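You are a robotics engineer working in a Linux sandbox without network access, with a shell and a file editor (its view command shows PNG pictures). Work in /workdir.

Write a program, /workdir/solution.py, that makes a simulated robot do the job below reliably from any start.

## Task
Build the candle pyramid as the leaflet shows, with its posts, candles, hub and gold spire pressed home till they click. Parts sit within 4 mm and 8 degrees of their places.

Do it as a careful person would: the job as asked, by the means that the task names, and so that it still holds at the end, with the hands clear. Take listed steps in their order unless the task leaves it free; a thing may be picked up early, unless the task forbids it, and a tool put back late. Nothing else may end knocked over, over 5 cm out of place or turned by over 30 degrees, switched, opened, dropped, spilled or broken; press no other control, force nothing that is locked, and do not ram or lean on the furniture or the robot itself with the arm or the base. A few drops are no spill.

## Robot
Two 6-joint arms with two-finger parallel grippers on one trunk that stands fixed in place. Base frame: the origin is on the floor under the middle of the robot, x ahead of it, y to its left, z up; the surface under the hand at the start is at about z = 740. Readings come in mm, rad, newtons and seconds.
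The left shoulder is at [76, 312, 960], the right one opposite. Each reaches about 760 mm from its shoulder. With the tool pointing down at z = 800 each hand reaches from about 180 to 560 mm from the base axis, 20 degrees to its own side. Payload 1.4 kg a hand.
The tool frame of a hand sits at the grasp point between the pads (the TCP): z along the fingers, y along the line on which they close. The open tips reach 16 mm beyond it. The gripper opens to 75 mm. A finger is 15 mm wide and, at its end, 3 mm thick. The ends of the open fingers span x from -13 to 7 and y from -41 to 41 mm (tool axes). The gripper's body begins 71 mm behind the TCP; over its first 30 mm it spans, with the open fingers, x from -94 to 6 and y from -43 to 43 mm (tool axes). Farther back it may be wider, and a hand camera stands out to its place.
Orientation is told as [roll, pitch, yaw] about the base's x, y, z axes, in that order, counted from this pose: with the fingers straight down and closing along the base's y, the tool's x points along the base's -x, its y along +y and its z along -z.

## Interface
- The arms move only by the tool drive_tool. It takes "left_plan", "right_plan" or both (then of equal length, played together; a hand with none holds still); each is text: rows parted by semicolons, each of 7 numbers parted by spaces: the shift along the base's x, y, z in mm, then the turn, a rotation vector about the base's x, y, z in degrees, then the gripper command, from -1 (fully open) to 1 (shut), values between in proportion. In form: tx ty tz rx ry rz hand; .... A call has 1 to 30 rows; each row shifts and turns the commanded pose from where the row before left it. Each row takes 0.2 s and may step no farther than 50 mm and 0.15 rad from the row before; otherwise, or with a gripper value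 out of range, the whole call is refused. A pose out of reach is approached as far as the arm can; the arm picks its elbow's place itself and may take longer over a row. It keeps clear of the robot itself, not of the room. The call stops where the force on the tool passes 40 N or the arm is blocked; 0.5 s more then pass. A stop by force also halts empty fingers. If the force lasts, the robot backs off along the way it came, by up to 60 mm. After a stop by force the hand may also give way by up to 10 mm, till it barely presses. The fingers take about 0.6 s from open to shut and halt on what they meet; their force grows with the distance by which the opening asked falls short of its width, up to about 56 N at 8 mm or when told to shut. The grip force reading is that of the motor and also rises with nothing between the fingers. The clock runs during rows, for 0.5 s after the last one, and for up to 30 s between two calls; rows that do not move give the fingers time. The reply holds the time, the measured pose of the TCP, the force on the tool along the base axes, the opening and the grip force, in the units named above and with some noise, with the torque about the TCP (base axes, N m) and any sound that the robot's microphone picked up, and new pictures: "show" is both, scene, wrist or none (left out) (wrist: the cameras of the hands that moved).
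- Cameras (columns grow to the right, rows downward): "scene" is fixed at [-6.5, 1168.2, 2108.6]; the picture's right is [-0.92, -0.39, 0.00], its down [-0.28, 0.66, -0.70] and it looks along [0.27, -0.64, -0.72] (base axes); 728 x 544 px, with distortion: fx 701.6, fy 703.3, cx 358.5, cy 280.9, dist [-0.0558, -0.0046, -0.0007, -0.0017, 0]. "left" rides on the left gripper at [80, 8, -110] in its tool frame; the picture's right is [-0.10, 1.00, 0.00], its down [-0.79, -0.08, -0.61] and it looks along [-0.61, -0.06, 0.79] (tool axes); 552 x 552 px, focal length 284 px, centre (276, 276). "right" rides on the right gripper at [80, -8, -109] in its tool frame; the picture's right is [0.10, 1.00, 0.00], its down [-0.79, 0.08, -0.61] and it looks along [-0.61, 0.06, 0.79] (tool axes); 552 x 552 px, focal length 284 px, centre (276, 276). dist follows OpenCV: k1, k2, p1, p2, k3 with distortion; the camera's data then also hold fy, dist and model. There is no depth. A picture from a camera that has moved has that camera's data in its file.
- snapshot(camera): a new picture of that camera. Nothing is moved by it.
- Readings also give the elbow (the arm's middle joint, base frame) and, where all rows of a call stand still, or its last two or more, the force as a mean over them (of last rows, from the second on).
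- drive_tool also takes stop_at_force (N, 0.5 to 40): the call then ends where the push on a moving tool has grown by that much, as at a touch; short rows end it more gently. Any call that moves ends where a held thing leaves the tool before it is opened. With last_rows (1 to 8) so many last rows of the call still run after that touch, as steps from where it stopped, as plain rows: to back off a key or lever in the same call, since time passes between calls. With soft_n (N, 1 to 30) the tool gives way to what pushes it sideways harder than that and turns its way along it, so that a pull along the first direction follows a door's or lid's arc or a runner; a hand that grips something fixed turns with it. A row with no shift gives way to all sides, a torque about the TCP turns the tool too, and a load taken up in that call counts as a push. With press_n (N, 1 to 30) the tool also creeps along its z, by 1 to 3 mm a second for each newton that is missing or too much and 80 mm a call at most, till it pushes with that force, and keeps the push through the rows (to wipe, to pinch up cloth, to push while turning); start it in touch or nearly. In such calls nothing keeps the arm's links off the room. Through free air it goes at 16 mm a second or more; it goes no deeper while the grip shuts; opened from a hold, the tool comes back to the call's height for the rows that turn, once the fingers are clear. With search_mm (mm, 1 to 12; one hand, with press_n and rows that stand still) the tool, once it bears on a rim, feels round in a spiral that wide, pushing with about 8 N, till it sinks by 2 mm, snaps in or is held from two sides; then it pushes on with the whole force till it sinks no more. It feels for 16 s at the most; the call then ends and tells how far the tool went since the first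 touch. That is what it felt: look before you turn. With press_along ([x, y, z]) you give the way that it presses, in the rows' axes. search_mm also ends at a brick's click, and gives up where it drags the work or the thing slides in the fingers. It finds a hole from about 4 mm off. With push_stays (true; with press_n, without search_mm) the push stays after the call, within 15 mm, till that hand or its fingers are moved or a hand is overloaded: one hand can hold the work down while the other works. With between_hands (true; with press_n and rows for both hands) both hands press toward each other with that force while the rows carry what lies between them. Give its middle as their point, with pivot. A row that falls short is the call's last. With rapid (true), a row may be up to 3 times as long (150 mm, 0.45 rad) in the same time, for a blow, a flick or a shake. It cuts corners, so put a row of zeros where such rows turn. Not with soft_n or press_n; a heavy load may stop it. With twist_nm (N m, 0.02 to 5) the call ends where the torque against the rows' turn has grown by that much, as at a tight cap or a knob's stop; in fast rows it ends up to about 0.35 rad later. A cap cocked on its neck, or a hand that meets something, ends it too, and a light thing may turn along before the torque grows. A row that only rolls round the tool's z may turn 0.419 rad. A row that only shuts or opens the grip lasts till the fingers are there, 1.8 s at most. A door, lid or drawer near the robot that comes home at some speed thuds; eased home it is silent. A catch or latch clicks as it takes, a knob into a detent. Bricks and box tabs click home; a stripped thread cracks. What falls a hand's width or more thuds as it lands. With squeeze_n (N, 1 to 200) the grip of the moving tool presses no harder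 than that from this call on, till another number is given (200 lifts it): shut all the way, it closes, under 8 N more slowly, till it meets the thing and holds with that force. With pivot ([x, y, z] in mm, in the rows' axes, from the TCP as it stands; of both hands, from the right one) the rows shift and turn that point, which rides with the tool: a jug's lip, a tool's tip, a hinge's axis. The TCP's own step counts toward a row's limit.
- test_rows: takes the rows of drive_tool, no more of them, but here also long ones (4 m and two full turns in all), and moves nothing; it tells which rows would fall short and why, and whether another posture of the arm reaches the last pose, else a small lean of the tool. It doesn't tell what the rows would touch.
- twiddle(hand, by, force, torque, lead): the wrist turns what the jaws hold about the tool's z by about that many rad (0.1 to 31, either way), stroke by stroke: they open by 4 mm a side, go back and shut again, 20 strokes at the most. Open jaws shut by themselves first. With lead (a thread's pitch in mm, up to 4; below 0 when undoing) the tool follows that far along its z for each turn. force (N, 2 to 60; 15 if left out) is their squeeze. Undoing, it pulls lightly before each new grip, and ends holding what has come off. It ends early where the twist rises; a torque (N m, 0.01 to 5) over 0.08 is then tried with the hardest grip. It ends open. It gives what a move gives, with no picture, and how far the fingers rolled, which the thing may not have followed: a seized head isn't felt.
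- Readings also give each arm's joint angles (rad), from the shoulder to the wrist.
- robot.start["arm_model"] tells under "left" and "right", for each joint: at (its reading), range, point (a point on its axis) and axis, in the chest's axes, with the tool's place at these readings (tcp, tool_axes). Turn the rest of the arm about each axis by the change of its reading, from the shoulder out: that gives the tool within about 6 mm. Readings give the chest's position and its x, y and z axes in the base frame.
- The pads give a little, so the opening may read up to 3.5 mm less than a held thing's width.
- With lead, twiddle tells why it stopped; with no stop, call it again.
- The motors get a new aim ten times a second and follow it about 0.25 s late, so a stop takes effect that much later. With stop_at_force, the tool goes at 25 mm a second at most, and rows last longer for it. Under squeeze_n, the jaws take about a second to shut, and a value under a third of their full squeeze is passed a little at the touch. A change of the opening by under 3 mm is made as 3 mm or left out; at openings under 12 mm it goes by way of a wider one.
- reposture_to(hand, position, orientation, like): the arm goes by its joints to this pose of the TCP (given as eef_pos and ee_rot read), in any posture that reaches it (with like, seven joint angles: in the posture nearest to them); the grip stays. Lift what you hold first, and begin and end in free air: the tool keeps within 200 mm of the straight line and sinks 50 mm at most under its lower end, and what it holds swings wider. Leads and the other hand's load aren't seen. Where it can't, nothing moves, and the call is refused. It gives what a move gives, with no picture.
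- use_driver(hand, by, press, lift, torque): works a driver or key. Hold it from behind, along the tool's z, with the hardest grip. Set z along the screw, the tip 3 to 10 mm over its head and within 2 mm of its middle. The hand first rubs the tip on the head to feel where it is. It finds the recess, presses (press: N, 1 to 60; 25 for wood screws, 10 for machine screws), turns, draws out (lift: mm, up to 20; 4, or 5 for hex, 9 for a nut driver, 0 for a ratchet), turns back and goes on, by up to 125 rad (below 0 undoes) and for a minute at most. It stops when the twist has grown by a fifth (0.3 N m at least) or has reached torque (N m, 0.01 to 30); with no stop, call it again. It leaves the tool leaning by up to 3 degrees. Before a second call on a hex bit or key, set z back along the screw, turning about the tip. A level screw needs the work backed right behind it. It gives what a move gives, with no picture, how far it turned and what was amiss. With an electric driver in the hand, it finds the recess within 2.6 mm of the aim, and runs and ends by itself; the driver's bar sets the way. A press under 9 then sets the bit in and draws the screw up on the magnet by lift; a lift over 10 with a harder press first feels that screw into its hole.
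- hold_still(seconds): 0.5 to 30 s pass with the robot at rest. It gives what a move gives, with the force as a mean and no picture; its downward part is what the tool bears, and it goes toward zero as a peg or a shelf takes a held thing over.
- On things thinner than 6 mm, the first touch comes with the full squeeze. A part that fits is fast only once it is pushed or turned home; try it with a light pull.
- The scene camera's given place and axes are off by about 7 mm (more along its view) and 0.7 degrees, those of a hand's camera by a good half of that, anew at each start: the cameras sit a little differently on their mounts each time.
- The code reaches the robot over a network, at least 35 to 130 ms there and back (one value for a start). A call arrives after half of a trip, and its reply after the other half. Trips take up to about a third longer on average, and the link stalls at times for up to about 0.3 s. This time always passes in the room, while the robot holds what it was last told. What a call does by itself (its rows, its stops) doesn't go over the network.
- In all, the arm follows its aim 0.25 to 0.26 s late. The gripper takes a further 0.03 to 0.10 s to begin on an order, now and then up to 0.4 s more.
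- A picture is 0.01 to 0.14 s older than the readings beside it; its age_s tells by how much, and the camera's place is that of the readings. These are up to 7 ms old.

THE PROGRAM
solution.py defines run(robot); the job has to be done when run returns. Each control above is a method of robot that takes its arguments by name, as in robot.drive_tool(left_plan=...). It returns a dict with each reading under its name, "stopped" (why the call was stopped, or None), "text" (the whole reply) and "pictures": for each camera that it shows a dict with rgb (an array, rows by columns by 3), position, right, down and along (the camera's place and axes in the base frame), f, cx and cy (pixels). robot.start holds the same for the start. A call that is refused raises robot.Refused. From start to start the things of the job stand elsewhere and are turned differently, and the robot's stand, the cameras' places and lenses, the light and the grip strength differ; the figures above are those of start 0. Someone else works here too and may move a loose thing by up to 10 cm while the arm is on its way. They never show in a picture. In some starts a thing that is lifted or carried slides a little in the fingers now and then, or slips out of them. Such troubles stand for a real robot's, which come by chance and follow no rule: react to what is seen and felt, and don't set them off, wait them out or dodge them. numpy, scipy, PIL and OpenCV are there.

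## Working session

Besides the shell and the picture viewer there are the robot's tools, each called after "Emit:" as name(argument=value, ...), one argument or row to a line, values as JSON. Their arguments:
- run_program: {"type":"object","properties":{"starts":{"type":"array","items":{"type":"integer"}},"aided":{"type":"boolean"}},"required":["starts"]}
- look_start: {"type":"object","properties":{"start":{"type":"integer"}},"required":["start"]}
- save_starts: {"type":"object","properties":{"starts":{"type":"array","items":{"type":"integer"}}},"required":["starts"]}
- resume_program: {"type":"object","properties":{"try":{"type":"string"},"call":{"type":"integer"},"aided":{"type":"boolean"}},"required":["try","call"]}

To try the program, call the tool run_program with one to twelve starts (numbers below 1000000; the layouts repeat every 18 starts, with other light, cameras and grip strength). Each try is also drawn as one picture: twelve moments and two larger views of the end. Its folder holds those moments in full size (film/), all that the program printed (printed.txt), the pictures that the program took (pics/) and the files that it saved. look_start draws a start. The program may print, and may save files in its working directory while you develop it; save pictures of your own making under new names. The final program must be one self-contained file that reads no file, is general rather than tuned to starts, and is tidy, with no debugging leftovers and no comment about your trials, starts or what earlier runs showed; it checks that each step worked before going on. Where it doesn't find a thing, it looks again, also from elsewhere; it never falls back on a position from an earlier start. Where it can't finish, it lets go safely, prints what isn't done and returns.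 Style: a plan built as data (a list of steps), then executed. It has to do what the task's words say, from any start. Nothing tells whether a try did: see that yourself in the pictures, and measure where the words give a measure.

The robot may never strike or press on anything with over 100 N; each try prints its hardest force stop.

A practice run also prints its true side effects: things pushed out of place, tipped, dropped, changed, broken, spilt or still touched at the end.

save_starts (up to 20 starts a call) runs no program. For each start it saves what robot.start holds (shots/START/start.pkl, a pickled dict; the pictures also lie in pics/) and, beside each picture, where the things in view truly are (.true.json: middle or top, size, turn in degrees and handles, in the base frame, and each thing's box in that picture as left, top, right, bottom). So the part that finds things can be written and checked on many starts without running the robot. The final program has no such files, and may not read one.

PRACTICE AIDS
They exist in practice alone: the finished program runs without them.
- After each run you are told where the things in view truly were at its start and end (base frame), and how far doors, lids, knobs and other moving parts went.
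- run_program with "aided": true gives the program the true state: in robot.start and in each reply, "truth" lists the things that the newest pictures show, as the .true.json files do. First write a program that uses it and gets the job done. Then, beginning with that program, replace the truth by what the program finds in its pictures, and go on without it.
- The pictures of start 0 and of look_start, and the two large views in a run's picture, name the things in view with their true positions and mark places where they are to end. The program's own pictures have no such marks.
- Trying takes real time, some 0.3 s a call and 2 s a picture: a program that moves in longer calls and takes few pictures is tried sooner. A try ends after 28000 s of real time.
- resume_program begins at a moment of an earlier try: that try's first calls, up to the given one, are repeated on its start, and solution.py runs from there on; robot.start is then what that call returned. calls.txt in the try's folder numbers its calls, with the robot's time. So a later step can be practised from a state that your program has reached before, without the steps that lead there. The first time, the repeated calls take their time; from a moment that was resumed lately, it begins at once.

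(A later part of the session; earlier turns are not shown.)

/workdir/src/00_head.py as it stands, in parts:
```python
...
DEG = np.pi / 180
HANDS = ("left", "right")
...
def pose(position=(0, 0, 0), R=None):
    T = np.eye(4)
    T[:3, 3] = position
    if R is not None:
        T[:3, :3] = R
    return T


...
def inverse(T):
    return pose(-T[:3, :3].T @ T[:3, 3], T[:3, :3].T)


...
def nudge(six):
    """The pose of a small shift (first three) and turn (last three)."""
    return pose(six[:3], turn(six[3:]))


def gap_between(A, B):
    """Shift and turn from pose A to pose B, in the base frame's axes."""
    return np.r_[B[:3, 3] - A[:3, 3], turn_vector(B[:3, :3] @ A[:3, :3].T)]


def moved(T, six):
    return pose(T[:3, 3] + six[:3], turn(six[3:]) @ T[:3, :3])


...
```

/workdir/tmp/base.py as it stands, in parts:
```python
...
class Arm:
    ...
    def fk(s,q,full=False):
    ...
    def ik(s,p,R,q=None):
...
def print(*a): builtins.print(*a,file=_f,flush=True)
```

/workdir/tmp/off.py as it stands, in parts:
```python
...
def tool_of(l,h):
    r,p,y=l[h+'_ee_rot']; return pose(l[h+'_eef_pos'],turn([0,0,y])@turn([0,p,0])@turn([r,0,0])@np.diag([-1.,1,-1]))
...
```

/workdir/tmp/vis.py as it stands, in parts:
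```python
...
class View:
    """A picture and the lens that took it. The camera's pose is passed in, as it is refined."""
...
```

View /workdir/tmp/a.png

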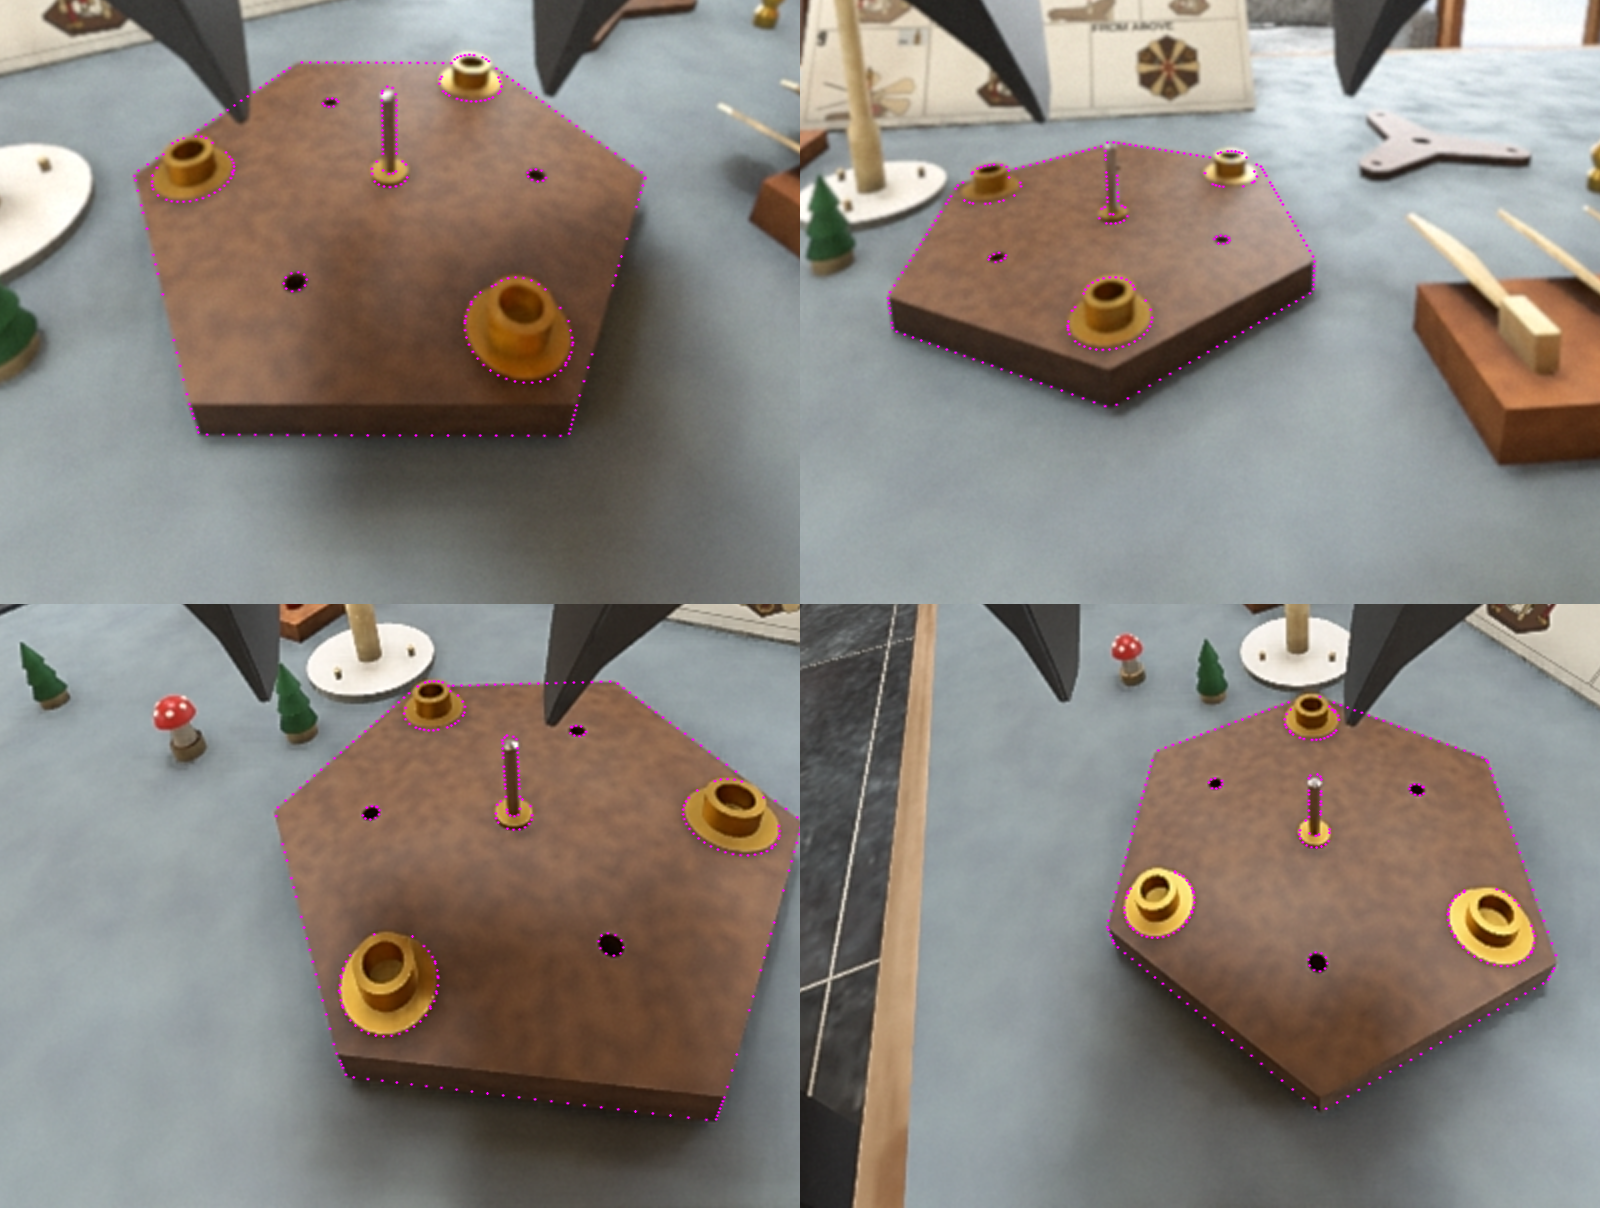

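```bash
cd /workdir; cat > tmp/t2.py <<'E'
exec(open('tmp/off.py').read())
import sys; sys.path.insert(0,'tmp'); from kin import Arm
from scipy.optimize import least_squares
np.set_printoptions(linewidth=200,suppress=True)
C=pickle.load(open('tmp/cams.pkl','rb'))
def torques(a,q):
    p,R,J,P,A=a.fk(q,True)
    coms=[None,(P[1]+P[2])/2,(P[2]+P[3])/2,P[4],P[5],p+R@[-44,0,-85]]; ms=[0,1.2,1.0,.45,.35,.7]
    return np.array([sum(np.cross(coms[k]-P[j],[0,0,-9.81e-3*ms[k]])@A[j] for k in range(max(j,1),6)) for j in range(6)])
for run in ('005_start1','005_start15','005_start11'):
  L=pickle.load(open(f'runs/{run}/log.pkl','rb'))
  for h in HANDS:
    a=Arm(L[0]['arm_model'][h]); I=[i for (r,i),c in C.items() if r==run and c[0]==h]
    M=[inverse(tool_of(L[i],h))@View(L[i]['pictures'][h]).pose for i in I]
    dm=np.array([gap_between(M[0],m) for m in M]); M0=moved(M[0],dm.mean(0))
    Q=[];DQ=[];E=[]
    for i in I:
        T=View(L[i]['pictures'][h]).pose@inverse(M0); qr=np.array(L[i][h+'_joint angles'])[[0,1,3,4,5,6]]
        Q.append(a.ik(T[:3,3],T[:3,:3],qr)[0]); DQ.append(qr-np.array(L[i-1][h+'_joint angles'])[[0,1,3,4,5,6]]); E.append(Q[-1]-qr)
    Q=np.array(Q);DQ=np.array(DQ); TQ=np.array([torques(a,q) for q in Q])
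    print(run,h,'mount noise',dm.std(0).round(4),'q-qr',(np.std(E,0)*1e3).round(1))
    for mode in (0,1,2):
      def res(x,full=False):
        out=[]
        for i,q,tq,dq in zip(I,Q,TQ,DQ):
            qq=q+x[:6]+(mode>0)*x[12:18]*(tq-TQ.mean(0))+(mode>1)*x[18:24]*np.clip(dq/.02,-1,1)
            p,R,J,_,_=a.fk(qq,True); T=pose(p,R)@M0@nudge(x[6:12]); Tt=C[run,i][1]
            c=inverse(T)@[470,-60,760,1]; e=gap_between(T,Tt)
            if full: out.append(np.linalg.solve(J,gap_between(pose(p,R),Tt@inverse(M0@nudge(x[6:12])))))
            else: out.append(np.r_[(Tt@c-T@c)[:3],e[3:]*200])
        return np.array(out) if full else np.r_[np.ravel(out),x[6:9]/4,x[9:12]/.008,x[:6]/.05,x[12:]/.05]
      x=least_squares(res,np.zeros(24),loss='soft_l1').x; r=res(x)[:6*len(I)].reshape(-1,6)
      print('  ',mode,'rms',r.std(0).round(2),'offs',(x[:6]*1e3).round(),'mount',x[6:9].round(1),(x[9:12]/DEG).round(1),'flex',(x[12:18]*1e3).round(),'lash',(x[18:]*1e3).round(1))
      if mode==1 and run[-2:]=='15' and h=='left':
        for e,tq,dq,q in zip(res(x,True)+x[12:18]*(TQ-TQ.mean(0)),TQ,DQ,Q): print('       e',(e*1e3).round(),'tq',tq[1:].round(2),'dq',(dq*1e3).round())
E
python3 tmp/t2.py
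```

```text
005_start1 left mount noise [0.576  0.3926 0.3181 0.0008 0.0006 0.0006] q-qr [ 1.1  5.5 10.5  5.3  1.   1.1]
   0 rms [1.6  1.37 1.36 0.8  0.83 0.76] offs [-27.   9.   3.  26. -27.  -9.] mount [-1.  -4.4  1.8] [ 0.1 -0.   0. ] flex [0. 0. 0. 0. 0. 0.] lash [0. 0. 0. 0. 0. 0.]
   1 rms [1.56 1.27 1.18 0.7  0.89 0.65] offs [-26.   6.  -1.  39. -27.  -7.] mount [-0.4 -6.2  4.5] [-0.3 -0.  -0. ] flex [ 0. -0. -1.  7. 31. -0.] lash [0. 0. 0. 0. 0. 0.]
   2 rms [1.41 0.91 1.13 0.6  0.9  0.61] offs [-27.   9.  -4.  39. -28.  -8.] mount [-0.8 -6.   3.6] [-0.3 -0.   0. ] flex [ 0.  0.  0.  4. 28. -0.] lash [-2.8 -0.8  0.8  0.3 -1.8 -0.6]
005_start1 right mount noise [0.2875 0.3687 0.2481 0.0008 0.0006 0.0007] q-qr [0.8 1.5 2.3 1.2 0.5 1.1]
   0 rms [0.81 1.18 1.06 0.6  0.59 0.51] offs [-16.  11.   2.  19. -22.  11.] mount [ 1.1 -0.1 -8.6] [ 0.3 -0.1 -0.1] flex [0. 0. 0. 0. 0. 0.] lash [0. 0. 0. 0. 0. 0.]
   1 rms [0.64 1.16 0.43 0.55 0.62 0.54] offs [-18.  12.  -8.  32. -22.   9.] mount [ 1.5 -2.2 -7.1] [ 0.1 -0.1 -0.1] flex [-0. -1.  1.  8. 13. -0.] lash [0. 0. 0. 0. 0. 0.]
   2 rms [0.4  0.78 0.28 0.55 0.63 0.38] offs [-17.  17. -12.  30. -22.  10.] mount [ 1.6 -2.4 -8.5] [ 0.1 -0.1 -0.1] flex [ 0. -1.  1.  6.  6. -0.] lash [-3.3 -0.8  0.1 -0.1 -1.7 -0.9]
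005_start15 left mount noise [0.4067 0.2831 0.2349 0.0008 0.0007 0.0005] q-qr [0.8 3.7 7.  3.5 0.8 0.7]
   0 rms [6.25 6.53 8.46 4.54 3.9  0.58] offs [ 19. -49.  61. -89.  -0.  92.] mount [ -2.5 -10.7  -7.1] [-0.5  0.9  0.4] flex [0. 0. 0. 0. 0. 0.] lash [0. 0. 0. 0. 0. 0.]
   1 rms [5.77 5.78 8.24 4.27 3.64 0.72] offs [ 18. -58.  66. -79.  -1.  92.] mount [ -2.6 -12.6  -2.7] [-0.9  0.9  0.4] flex [ 0.  5. 27. 22. 37. -0.] lash [0. 0. 0. 0. 0. 0.]
       e [-0. -2. -9. 13.  8. -0.] tq [9.68 5.7  0.97 0.07 0.  ] dq [1286.  841. -322. -484.  185.  246.]
       e [-14. -56. 121. -73. -12.  -8.] tq [11.9   5.68  0.8   0.07 -0.  ] dq [  10.  363. -823.  571.   17.  764.]
       e [-2. -1. -3.  3. -2.  2.] tq [9.64 5.73 0.81 0.06 0.  ] dq [   7. -371.  651. -284.    9. -572.]
       e [ -2. -24.  56. -33.  -5.   2.] tq [11.72  5.74  0.8  -0.22  0.  ] dq [ 192.  326. -371.   43.  457.  848.]
       e [  3.  -5.  22. -13.   0.   4.] tq [11.49  5.67  0.72 -0.02  0.  ] dq [-115.  -24.   -4.   86. -328. -733.]
       e [ 7.  3. -7. 13. -1. 13.] tq [10.13  5.45  0.75 -0.33  0.  ] dq [ 175. -192.  468. -315.  517.  632.]
       e [ -8. -76. 100. -89. -10.  -6.] tq [12.82  5.74  0.81 -0.01  0.  ] dq [-213.  452. -857.  388. -538. -140.]
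       e [  4.  -5.  17. -13.   7.   2.] tq [11.12  5.5   0.61  0.16  0.  ] dq [-103. -295.  529. -112. -262. -977.]
       e [  5.  -2. -11.  21.   4.  -1.] tq [ 9.36  5.7   1.24 -0.13  0.  ] dq [ 258. -304.  607. -736.  498.  677.]
       e [  3. -59.  55. -71.  -1.   7.] tq [11.98  5.28  0.45  0.02  0.  ] dq [ -188.   513. -1185.  1201.  -276.  -366.]
       e [   1. -137.  228. -158.   -2.    5.] tq [12.14  5.23  0.48  0.02  0.  ] dq [  -2.   51. -115.   47.    0.   -2.]
       e [   0. -328.  574. -346.   -4.    4.] tq [12.39  5.12  0.42  0.02  0.  ] dq [   0.   94. -120.   62.    0.    2.]
       e [  -0. -270.  555. -298.   -4.    4.] tq [12.25  5.19  0.5   0.02  0.  ] dq [ -12.   53. -121.   94.   -1.  -12.]
       e [  2.  -6.  19. -13.  -9.  11.] tq [10.87  5.42  0.47 -0.26  0.  ] dq [ 172.  204. -534.  705.  302.  692.]
       e [  -6. -325.  677. -349.   -9.   -0.] tq [12.94  5.54  0.75 -0.13  0.  ] dq [  66.   75.  -45. -192.  111.  710.]
       e [   3. -105.  217. -116.   12.    3.] tq [12.13  5.4   0.53  0.24  0.  ] dq [ -243.  -166.   232.    63.  -577. -1210.]
       e [ -2. -35.  82. -44.   5.  -0.] tq [11.91  5.51  0.57  0.14  0.  ] dq [  55.  -70.  201. -151.  155.  274.]
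       e [  2. -50. 111. -59.   7.  10.] tq [11.93  5.48  0.57  0.09  0.  ] dq [  15.   10.  -96.   86.   80. -127.]
       e [ -11. -119.  255. -140.  -10.   -5.] tq [12.12  5.43  0.63  0.05 -0.  ] dq [ 100.   39. -149.   72.   60. 1093.]
       e [ 3.  1. 34.  9.  5. -2.] tq [9.88 5.65 0.88 0.06 0.  ] dq [  -7. -419.  932. -665.  -23. -498.]
       e [  5.   1. -10.  12.   5.  -1.] tq [9.82 5.7  0.93 0.06 0.  ] dq [ -5. -16.  16. -34.  -3.  -9.]
       e [ -1.   2. -10.  10.   5.  -3.] tq [9.75 5.68 0.93 0.06 0.  ] dq [ 5. -7. 16. -7.  0.  2.]
       e [  4.   2. -11.  12.   5.  -1.] tq [9.76 5.68 0.92 0.06 0.  ] dq [-12.   2.   2.  -1.  -4. -10.]
       e [  4.   2. -12.  13.   5.  -2.] tq [9.63 5.62 0.92 0.06 0.  ] dq [ -4. -10.  48. -35.   0.   0.]
       e [  0. -11.  18.  -9.   5.  -5.] tq [10.74  5.78  0.85  0.19  0.  ] dq [ -68.  144. -363.  255. -208. -246.]
       e [  1.   2. -11.  14.   2.   2.] tq [ 9.92  5.65  0.96 -0.05  0.  ] dq [ 129. -108.  336. -294.  398.  333.]
       e [  0. -92. 110. -97. -14.   6.] tq [12.16  5.2   0.39 -0.2   0.  ] dq [    0.   477. -1032.   904.   218.   487.]
       e [  5.  -4. -11.  19.  11.  -2.] tq [9.48 5.65 1.02 0.12 0.  ] dq [-124. -538. 1121. -972. -514. -819.]
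       e [ -1. -20.  48. -32.  -5.   3.] tq [11.16  5.64  0.71 -0.11  0.  ] dq [ 236.  255. -700.  644.  384.  993.]
       e [ 9. -1. 35.  0.  8.  3.] tq [10.09  5.94  1.02 -0.02  0.  ] dq [ -33. -633.  970. -609. -359. -556.]
       e [ 9. -1. -7. 13. -1. 12.] tq [ 9.35  5.6   0.83 -0.3   0.  ] dq [164. -60. 239. -78. 478. 714.]
       e [  6. -27.  68. -47.   0.   5.] tq [11.55  5.69  0.77 -0.11  0.  ] dq [ -44.  332. -722.  447. -345.  -56.]
       e [ 3. -8. -9. 19.  4. -4.] tq [ 8.72  5.58  1.21 -0.01  0.  ] dq [-251. -414. 1017. -901. -152. -676.]
       e [ 4. -9. -9. 18.  5. -4.] tq [ 8.59  5.58  1.21 -0.01  0.  ] dq [  0. -15.  18.  -2.   0.  -1.]
       e [  3. -11.  -9.  21.   4.  -4.] tq [ 8.49  5.49  1.21 -0.    0.  ] dq [-16.  -4.  38. -33. -11. -11.]
       e [ -2.  -9. -10.  22.   4.  -5.] tq [ 8.44  5.45  1.21 -0.    0.  ] dq [  6.   0.  19. -21.   2.   0.]
       e [ -1.  -9. -11.  22.   2.  -4.] tq [ 8.43  5.46  1.21 -0.    0.  ] dq [14. -3.  0.  0.  0.  7.]
   2 rms [5.86 5.25 7.92 3.87 3.21 0.69] offs [ 21. -49.  46. -63.  -1.  92.] mount [ -1.5 -14.9  -3.7] [-1.3  1.   0.4] flex [-0.  7. 29. 30. 51. -0.] lash [-4.2 -3.3 -0.4 -3.8 -1.8 -0.5]
005_start15 right mount noise [0.4778 0.2181 0.2269 0.0008 0.0006 0.0006] q-qr [0.8 1.2 2.3 1.4 0.9 0.6]
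   0 rms [1.02 1.48 1.74 0.82 0.53 0.57] offs [ -0.  23. -10.  32.  33.  10.] mount [-2.3  5.8 -1.7] [-0.5  0.2  0.2] flex [0. 0. 0. 0. 0. 0.] lash [0. 0. 0. 0. 0. 0.]
   1 rms [0.76 1.49 0.76 0.94 0.6  0.55] offs [ -0.  27. -19.  38.  33.  10.] mount [-2.   4.9 -1.5] [-0.5  0.2  0.3] flex [ 0. -2.  3.  1. -4. -0.] lash [0. 0. 0. 0. 0. 0.]
   2 rms [0.66 0.98 0.55 0.8  0.63 0.36] offs [  1.  31. -22.  38.  34.  10.] mount [-2.   5.1 -2.7] [-0.6  0.2  0.3] flex [ 0. -2.  6. -3.  1. -0.] lash [-3.6 -1.3 -0.  -0.3 -1.3 -1.3]
005_start11 left mount noise [0.3207 0.2658 0.276  0.0007 0.0006 0.0006] q-qr [0.7 2.2 3.6 2.  0.6 0.7]
   0 rms [0.95 1.14 1.   0.4  0.44 0.56] offs [  8.  11.  -3.   5.  32. -33.] mount [ 0.  -4.7  3.4] [-0.1 -0.1 -0. ] flex [0. 0. 0. 0. 0. 0.] lash [0. 0. 0. 0. 0. 0.]
   1 rms [0.95 1.12 0.7  0.37 0.5  0.54] offs [  9.  12.  -9.  13.  33. -32.] mount [ 0.1 -5.9  4.5] [-0.2 -0.2 -0.1] flex [-0. -1.  0.  5. 12.  0.] lash [0. 0. 0. 0. 0. 0.]
   2 rms [0.66 0.67 0.6  0.39 0.52 0.46] offs [  9.  17. -14.  11.  33. -32.] mount [ 0.3 -5.4  2.7] [-0.1 -0.2 -0.1] flex [ 0. -1.  0.  4. 11. -0.] lash [-3.  -0.7  0.  -0.2 -0.5 -1.2]
005_start11 right mount noise [0.3058 0.182  0.2334 0.0006 0.0008 0.0006] q-qr [0.8 1.7 2.6 1.3 0.6 0.6]
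   0 rms [0.84 1.12 1.74 0.88 0.67 0.73] offs [ 13. -10.  16. -34.  30.  48.] mount [ 1.  -7.  -7.6] [-0.7 -0.3 -0.2] flex [0. 0. 0. 0. 0. 0.] lash [0. 0. 0. 0. 0. 0.]
   1 rms [0.71 0.95 0.64 0.74 0.64 0.72] offs [ 13. -23.  20. -26.  31.  48.] mount [ 0.6 -9.1 -4.3] [-0.7 -0.3 -0.2] flex [ 0.  3. -5. 17. 16. -0.] lash [0. 0. 0. 0. 0. 0.]
   2 rms [0.52 0.62 0.58 0.77 0.57 0.64] offs [ 14. -22.  19. -25.  31.  49.] mount [ 0.5 -9.1 -4.4] [-0.8 -0.3 -0.2] flex [-0.  3. -6. 17. 20. -0.] lash [-2.3 -1.3 -0.7 -0.3 -0.5 -0.9]
```

```bash
cd /workdir; ls; ls src tmp runs; cat src/00_head.py
```

```text
pics
runs
shots
solution.py
src
start0
tmp
runs:
002_start1
003_start2
004_start2
004_start6
005_start1
005_start11
005_start15
005_start2
005_start6
005_start8
006_start6
006_start8

src:
00_head.py

tmp:
005_start1
005_start11
005_start15
005_start2
005_start6
005_start8
006_start6
006_start8
a.png
an1.py
b.png
base.py
c.png
cams.pkl
dump.py
geom.py
kin.py
loc.py
m0.png
m1.png
m1.py
m2.png
m2.py
mg.py
mont.py
off.py
side.py
solid.py
t1.py
t2.py
vis.py
"""Builds the candle pyramid of the leaflet with two arms.

Every part is a small solid model that is fitted to the edges in the hand cameras' pictures. One
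Kalman filter holds the places of all parts and the errors of both arms. The job is the list PLAN:
each step finds its part, picks it, sets it in its seat and checks that it sits.
Lengths are in mm, angles in rad unless a name says otherwise, poses are 4 x 4 matrices.
"""
import cv2
import numpy as np
from scipy.spatial import ConvexHull

TABLE = 740.0
UP = np.array([0.0, 0.0, 1.0])
DEG = np.pi / 180
HANDS = ("left", "right")
OTHER_HAND = {"left": "right", "right": "left"}


# ---------------------------------------------------------------- poses

def turn(vector):
    return cv2.Rodrigues(np.asarray(vector, float))[0]


def turn_vector(R):
    skew = np.array([R[2, 1] - R[1, 2], R[0, 2] - R[2, 0], R[1, 0] - R[0, 1]]) / 2
    sine, cosine = np.linalg.norm(skew), (np.trace(R) - 1) / 2
    if sine < 1e-6:
        return skew if cosine > 0 else cv2.Rodrigues(np.array(R))[0].ravel()
    return skew * np.arctan2(sine, cosine) / sine


def pose(position=(0, 0, 0), R=None):
    T = np.eye(4)
    T[:3, 3] = position
    if R is not None:
        T[:3, :3] = R
    return T


def at(x, y, z, yaw=0.0):
    return pose((x, y, z), turn(UP * yaw))


def inverse(T):
    return pose(-T[:3, :3].T @ T[:3, 3], T[:3, :3].T)


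def carry(T, points):
    return np.asarray(points, float) @ T[:3, :3].T + T[:3, 3]


def shifted(T, shift):
    return pose(T[:3, 3] + shift, T[:3, :3])


def nudge(six):
    """The pose of a small shift (first three) and turn (last three)."""
    return pose(six[:3], turn(six[3:]))


def gap_between(A, B):
    """Shift and turn from pose A to pose B, in the base frame's axes."""
    return np.r_[B[:3, 3] - A[:3, 3], turn_vector(B[:3, :3] @ A[:3, :3].T)]


def moved(T, six):
    return pose(T[:3, 3] + six[:3], turn(six[3:]) @ T[:3, :3])


def heading(T):
    return np.arctan2(T[1, 0], T[0, 0])


def wrap(angle, period=2 * np.pi):
    return (angle + period / 2) % period - period / 2


def ring(radius, count, first=0.0):
    angles = first + 2 * np.pi * np.arange(count) / count
    return radius * np.c_[np.cos(angles), np.sin(angles)]


def unit(vectors):
    return vectors / np.maximum(np.linalg.norm(vectors, axis=-1, keepdims=True), 1e-9)
```

```bash
cd /workdir; cat tmp/solid.py tmp/vis.py
```

```text
# ---------------------------------------------------------------- solid models

ROOM, CLOTH, WALNUT, CHERRY, MAPLE, BRASS, RED, GREEN, WHITE, HOLE, STEEL, GRIPPER = range(12)
FACES = 26


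class Solid:
    """Convex pieces that rays are cast at, with points along the edges that may show in a picture."""

    def __init__(self):
        self.planes, self.corners, self.materials = [], [], []
        self.points, self.tangents, self.cones = [], [], []

    def piece(self, material, corners):
        corners = np.asarray(corners, float)
        planes = np.unique(ConvexHull(corners).equations.round(5), axis=0)
        self.planes.append(planes[np.arange(FACES) % len(planes)])
        low, high = corners.min(0), corners.max(0)
        self.corners.append([np.where([k & 1, k & 2, k & 4], high, low) for k in range(8)])
        self.materials.append(material)
        return self

    def line(self, a, b):
        a, b = np.asarray(a, float), np.asarray(b, float)
        length = np.linalg.norm(b - a)
        count = int(max(2, round(length / (2.5 if length < 40 else 5))))
        self.points += [a + (b - a) * (k + 0.5) / count for k in range(count)]
        self.tangents += [(b - a) / length] * count

    def slab(self, material, bottom, top):
        """A convex body between two like outlines."""
        self.piece(material, np.vstack([bottom, top]))
        for k in range(len(bottom)):
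            self.line(bottom[k - 1], bottom[k])
            self.line(top[k - 1], top[k])
            if np.linalg.norm(np.subtract(top[k], bottom[k])) > 4:
                self.line(bottom[k], top[k])
        return self

    def prism(self, material, outline, low, high, place=np.eye(4)):
        bottom, top = (carry(place, np.c_[outline, [z] * len(outline)]) for z in (low, high))
        return self.slab(material, bottom, top)

    def block(self, material, x, y, z, place=np.eye(4)):
        outline = [(x[0], y[0]), (x[1], y[0]), (x[1], y[1]), (x[0], y[1])]
        return self.prism(material, outline, z[0], z[1], place)

    def lathe(self, material, profile, centre=(0, 0)):
        """A turned body; the profile lists (height, radius) from below."""
        middle = np.r_[centre, 0.0]
        for (z0, r0), (z1, r1) in zip(profile, profile[1:]):
            if z1 <= z0:
                continue
            sides = 24 if max(r0, r1) > 14 else 12
            rims = [np.c_[ring(r * (1 + 3.3 / sides ** 2), sides), [z] * sides] for z, r in ((z0, r0), (z1, r1))]
            self.piece(material, np.vstack(rims) + middle)
            count = int(max(1, round((z1 - z0) / 2.5)))
            if z1 - z0 > 1.4:
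                self.cones += [(*centre, z0 + (z1 - z0) * s, r0 + (r1 - r0) * s, (r1 - r0) / (z1 - z0))
                               for s in (np.arange(count) + 0.5) / count]
        for z, r in profile:
            around = ring(1.0, int(np.clip(2.4 * r, 10, 64)))
            self.points += list(middle + np.c_[r * around, [z] * len(around)])
            self.tangents += list(np.c_[-around[:, 1], around[:, 0], 0 * around[:, 0]])
        return self

    def hole(self, radius, height, centre=(0, 0)):
        return self.lathe(HOLE, [(height - 0.1, radius), (height + 0.05, radius)], centre)

    def done(self):
        for name in ("planes", "corners", "materials", "points", "tangents", "cones"):
            setattr(self, name, np.array(getattr(self, name)))
        return self

    def edges(self, eye):
        """Points and directions of the sharp edges and of the outlines as seen from the eye."""
        if not len(self.cones):
            return self.points, self.tangents
        x, y, z, r, slope = self.cones.T
        toward = np.arctan2(eye[1] - y, eye[0] - x)
        cosine = (r + slope * (eye[2] - z)) / np.hypot(eye[0] - x, eye[1] - y)
        points, tangents = [self.points], [self.tangents]
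        for side in (1, -1):
            angle = toward + side * np.arccos(np.clip(cosine, -1, 1))
            c, s, shows = np.cos(angle), np.sin(angle), np.abs(cosine) < 1
            points.append(np.c_[x + r * c, y + r * s, z][shows])
            tangents.append(unit(np.c_[slope * c, slope * s, np.ones_like(c)])[shows])
        return np.vstack(points), np.vstack(tangents)


# ---------------------------------------------------------------- pictures

def colour_space(rgb, cloth):
    """Redness, yellowness and brightness, each as a logarithm and relative to the table cloth."""
    r, g, b = np.moveaxis(np.log((rgb + 10.0) / (cloth + 10.0), dtype=np.float32), -1, 0)
    return np.stack([r - g, g - b, (r + 2 * g + b) / 4], -1)


def likeness(colours, material):
    """The density of these colours on things of that material."""
    total = 0.0
    for weight, mean, whiten in COLOUR_MODEL[material]:
        z = (colours - mean) @ whiten
        total = total + weight * (1 + np.einsum("...i,...i", z, z) / 6) ** -4.5
    return total


class View:
    """A picture and the lens that took it. The camera's pose is passed in, as it is refined."""

    def __init__(self, picture):
        self.rgb = picture["rgb"].astype(np.float32)
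        self.focal = np.array([picture["f"], picture.get("fy", picture["f"])])
        self.centre = np.array([picture["cx"], picture["cy"]]) - 0.5
        self.bend = picture.get("dist", (0.0, 0.0))[:2]
        self.size = np.array(self.rgb.shape[1::-1])
        u, _, vt = np.linalg.svd(np.c_[picture["right"], picture["down"], picture["along"]])
        self.pose = pose(picture["position"], u @ vt)
        self.cloth = np.array([135.0, 145.0, 150.0], np.float32)
        self.layout = []

    def project(self, points):
        local = (points - self.pose[:3, 3]) @ self.pose[:3, :3]
        flat = local[..., :2] / np.maximum(local[..., 2:], 1.0)
        if self.bend[0]:
            r2 = np.minimum((flat ** 2).sum(-1, keepdims=True), 1.5)
            flat = flat * (1 + self.bend[0] * r2 + self.bend[1] * r2 ** 2)
        return flat * self.focal + self.centre, local[..., 2]

    def inside(self, pixels, margin=2):
        return ((pixels > margin) & (pixels < self.size - 1 - margin)).all(-1)

    def rays(self, pixels):
        flat = (pixels - self.centre) / self.focal
        return np.c_[flat, np.ones(len(flat))] @ self.pose[:3, :3].T

    def sample(self, pixels):
        pixels = pixels.astype(np.float32)
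        return cv2.remap(self.rgb, pixels[..., 0], pixels[..., 1], cv2.INTER_CUBIC, borderMode=cv2.BORDER_REPLICATE).clip(0)

    def arrange(self, solids):
        """Notes where each piece of these (solid, pose) pairs falls in the picture."""
        self.layout = []
        for solid, T in solids:
            pixels, depth = self.project(carry(T, solid.corners))
            low, high = pixels.min(1), pixels.max(1)
            shows = (depth.max(1) > 5) & (high > 0).all(1) & (low < self.size).all(1)
            if shows.any():
                eye = carry(inverse(T), self.pose[:3, 3])
                planes = solid.planes[shows]
                heights = planes[..., :3] @ eye + planes[..., 3]
                normals = planes[..., :3] @ T[:3, :3].T
                self.layout.append((low[shows], high[shows], normals, heights, solid.materials[shows]))
        self.layout = [np.concatenate(column).astype(np.float32) for column in zip(*self.layout)]

    def cast(self, pixels):
        """Depth and material of what the model shows at these pixels."""
        rays, eye = self.rays(pixels), self.pose[:3, 3]
        depth = np.where(rays[:, 2] < -1e-3, (TABLE - eye[2]) / np.minimum(rays[:, 2], -1e-3), 1e5)
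        spot = eye + rays * depth[:, None]
        on_cloth = (np.abs(spot[:, 0] - 480) < 190) & (np.abs(spot[:, 1]) < 560)
        material = np.where(on_cloth, CLOTH, ROOM)
        if self.layout:
            low, high, normals, heights, materials = self.layout
            u, v = pixels[:, :1], pixels[:, 1:]
            ray, piece = np.nonzero((u > low[:, 0]) & (u < high[:, 0]) & (v > low[:, 1]) & (v < high[:, 1]))
            slope = np.einsum("nkj,nj->nk", normals[piece], rays[ray].astype(np.float32))
            crossing = -heights[piece] / np.where(np.abs(slope) < 1e-7, 1e-7, slope)
            enter = np.where(slope <= -1e-7, crossing, 0).max(1)
            leave = np.where(slope > -1e-7, crossing, np.inf).min(1)
            hits = np.flatnonzero((enter < leave) & (enter < depth[ray]))
            hits = hits[np.argsort(-enter[hits])]
            depth[ray[hits]], material[ray[hits]] = enter[hits], materials[piece[hits]]
        return depth, material

    def balance(self):
        """Takes the cloth's colour from where the model shows bare table."""
        grid = np.mgrid[8:self.size[0] - 8:14, 8:self.size[1] - 8:14].reshape(2, -1).T
        colours = self.rgb[grid[:, 1], grid[:, 0]][self.cast(grid.astype(float))[1] == CLOTH]
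        colours = colours[(colours[:, 2] > 0.92 * colours[:, 0]) & (colours[:, 1] > 70) & (colours[:, 2] < 235)]
        if len(colours) > 20:
            self.cloth = np.median(colours, 0)

    def outline(self, solid, T):
        """The solid's visible edge points, their pixels and normals, and the materials on both sides."""
        points, tangents = solid.edges(carry(inverse(T), self.pose[:3, 3]))
        points, tangents = carry(T, points), tangents @ T[:3, :3].T
        pixels, depth = self.project(points)
        along = self.project(points + tangents)[0] - pixels
        keep = self.inside(pixels, 4) & (depth > 20) & (np.linalg.norm(along, axis=1) * depth > 0.2 * self.focal[0])
        keep = np.flatnonzero(keep)
        keep = keep[np.unique((pixels[keep] // 2.5) @ (1, 1000), return_index=True)[1]]
        points, pixels, depth, normals = points[keep], pixels[keep], depth[keep], unit(along[keep])[:, ::-1] * (1, -1)
        near, material = self.cast(np.vstack([pixels + k * normals for k in (-0.6, 0.6, -2.2, 2.2)]))
        near, material = near.reshape(4, -1), material.reshape(4, -1)
        nearest = np.minimum(near[0], near[1])
        keep = (np.abs(nearest - depth) < 2.5 + 0.012 * depth) & (material[0] != material[1])
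        keep &= (material[0] == material[2]) & (material[1] == material[3])
        return points[keep], pixels[keep], normals[keep], material[:2, keep].T

    def edge_scores(self, pixels, normals, materials, reach):
        """How much each spot along each normal, in half pixels, looks like the expected edge."""
        offsets = np.arange(-reach - 3, reach + 3.1, 0.5)
        line = pixels[:, None] + offsets[:, None] * normals[:, None]
        aside = 0.7 * normals[:, None, ::-1] * (1, -1)
        rgb = (self.sample(line + aside) + self.sample(line - aside)) / 2
        colours = colour_space(rgb, self.cloth)
        like = np.empty((2,) + colours.shape[:2], np.float32)
        for side in (0, 1):
            for material in np.unique(materials[:, side]):
                rows = materials[:, side] == material
                like[side, rows] = likeness(colours[rows], material)
        share = like / (like.sum(0) + 0.01)
        count = len(offsets) - 12
        before = sum(share[0, :, k:k + count] for k in (0, 1, 2, 3)) / 4
        after = sum(share[1, :, k:k + count] for k in (9, 10, 11, 12)) / 4
        step = np.linalg.norm(rgb[:, 2:] - rgb[:, :-2], axis=-1)
        left, middle, right = (step[:, k:k + count] for k in (4, 5, 6))
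        crest = (middle >= left) & (middle > right)
        exact = offsets[6:-6] + 0.25 * (right - left) / np.maximum(2 * middle - left - right, 1e-3) * crest
        return exact, crest * before * after * middle / (middle + 10)

    def edge_jacobian(self, points, normals):
        """Pixels that each edge point goes along its normal for a mm along each base axis."""
        local = (points - self.pose[:3, 3]) @ self.pose[:3, :3]
        scaled = normals * self.focal / local[:, 2:]
        return np.c_[scaled, -(scaled * local[:, :2]).sum(1) / local[:, 2]] @ self.pose[:3, :3].T


def pick_edges(offsets, scores, expected, spread):
    """For each line the likeliest edge near the expected offset, and how far to trust it."""
    odds = scores / (1 + ((offsets - expected[:, None]) / spread[:, None]) ** 2 / 3) ** 2
    best = odds.argmax(1)
    rows = np.arange(len(best))
    return offsets[rows, best], odds[rows, best] / (odds.sum(1) + 0.08)
```

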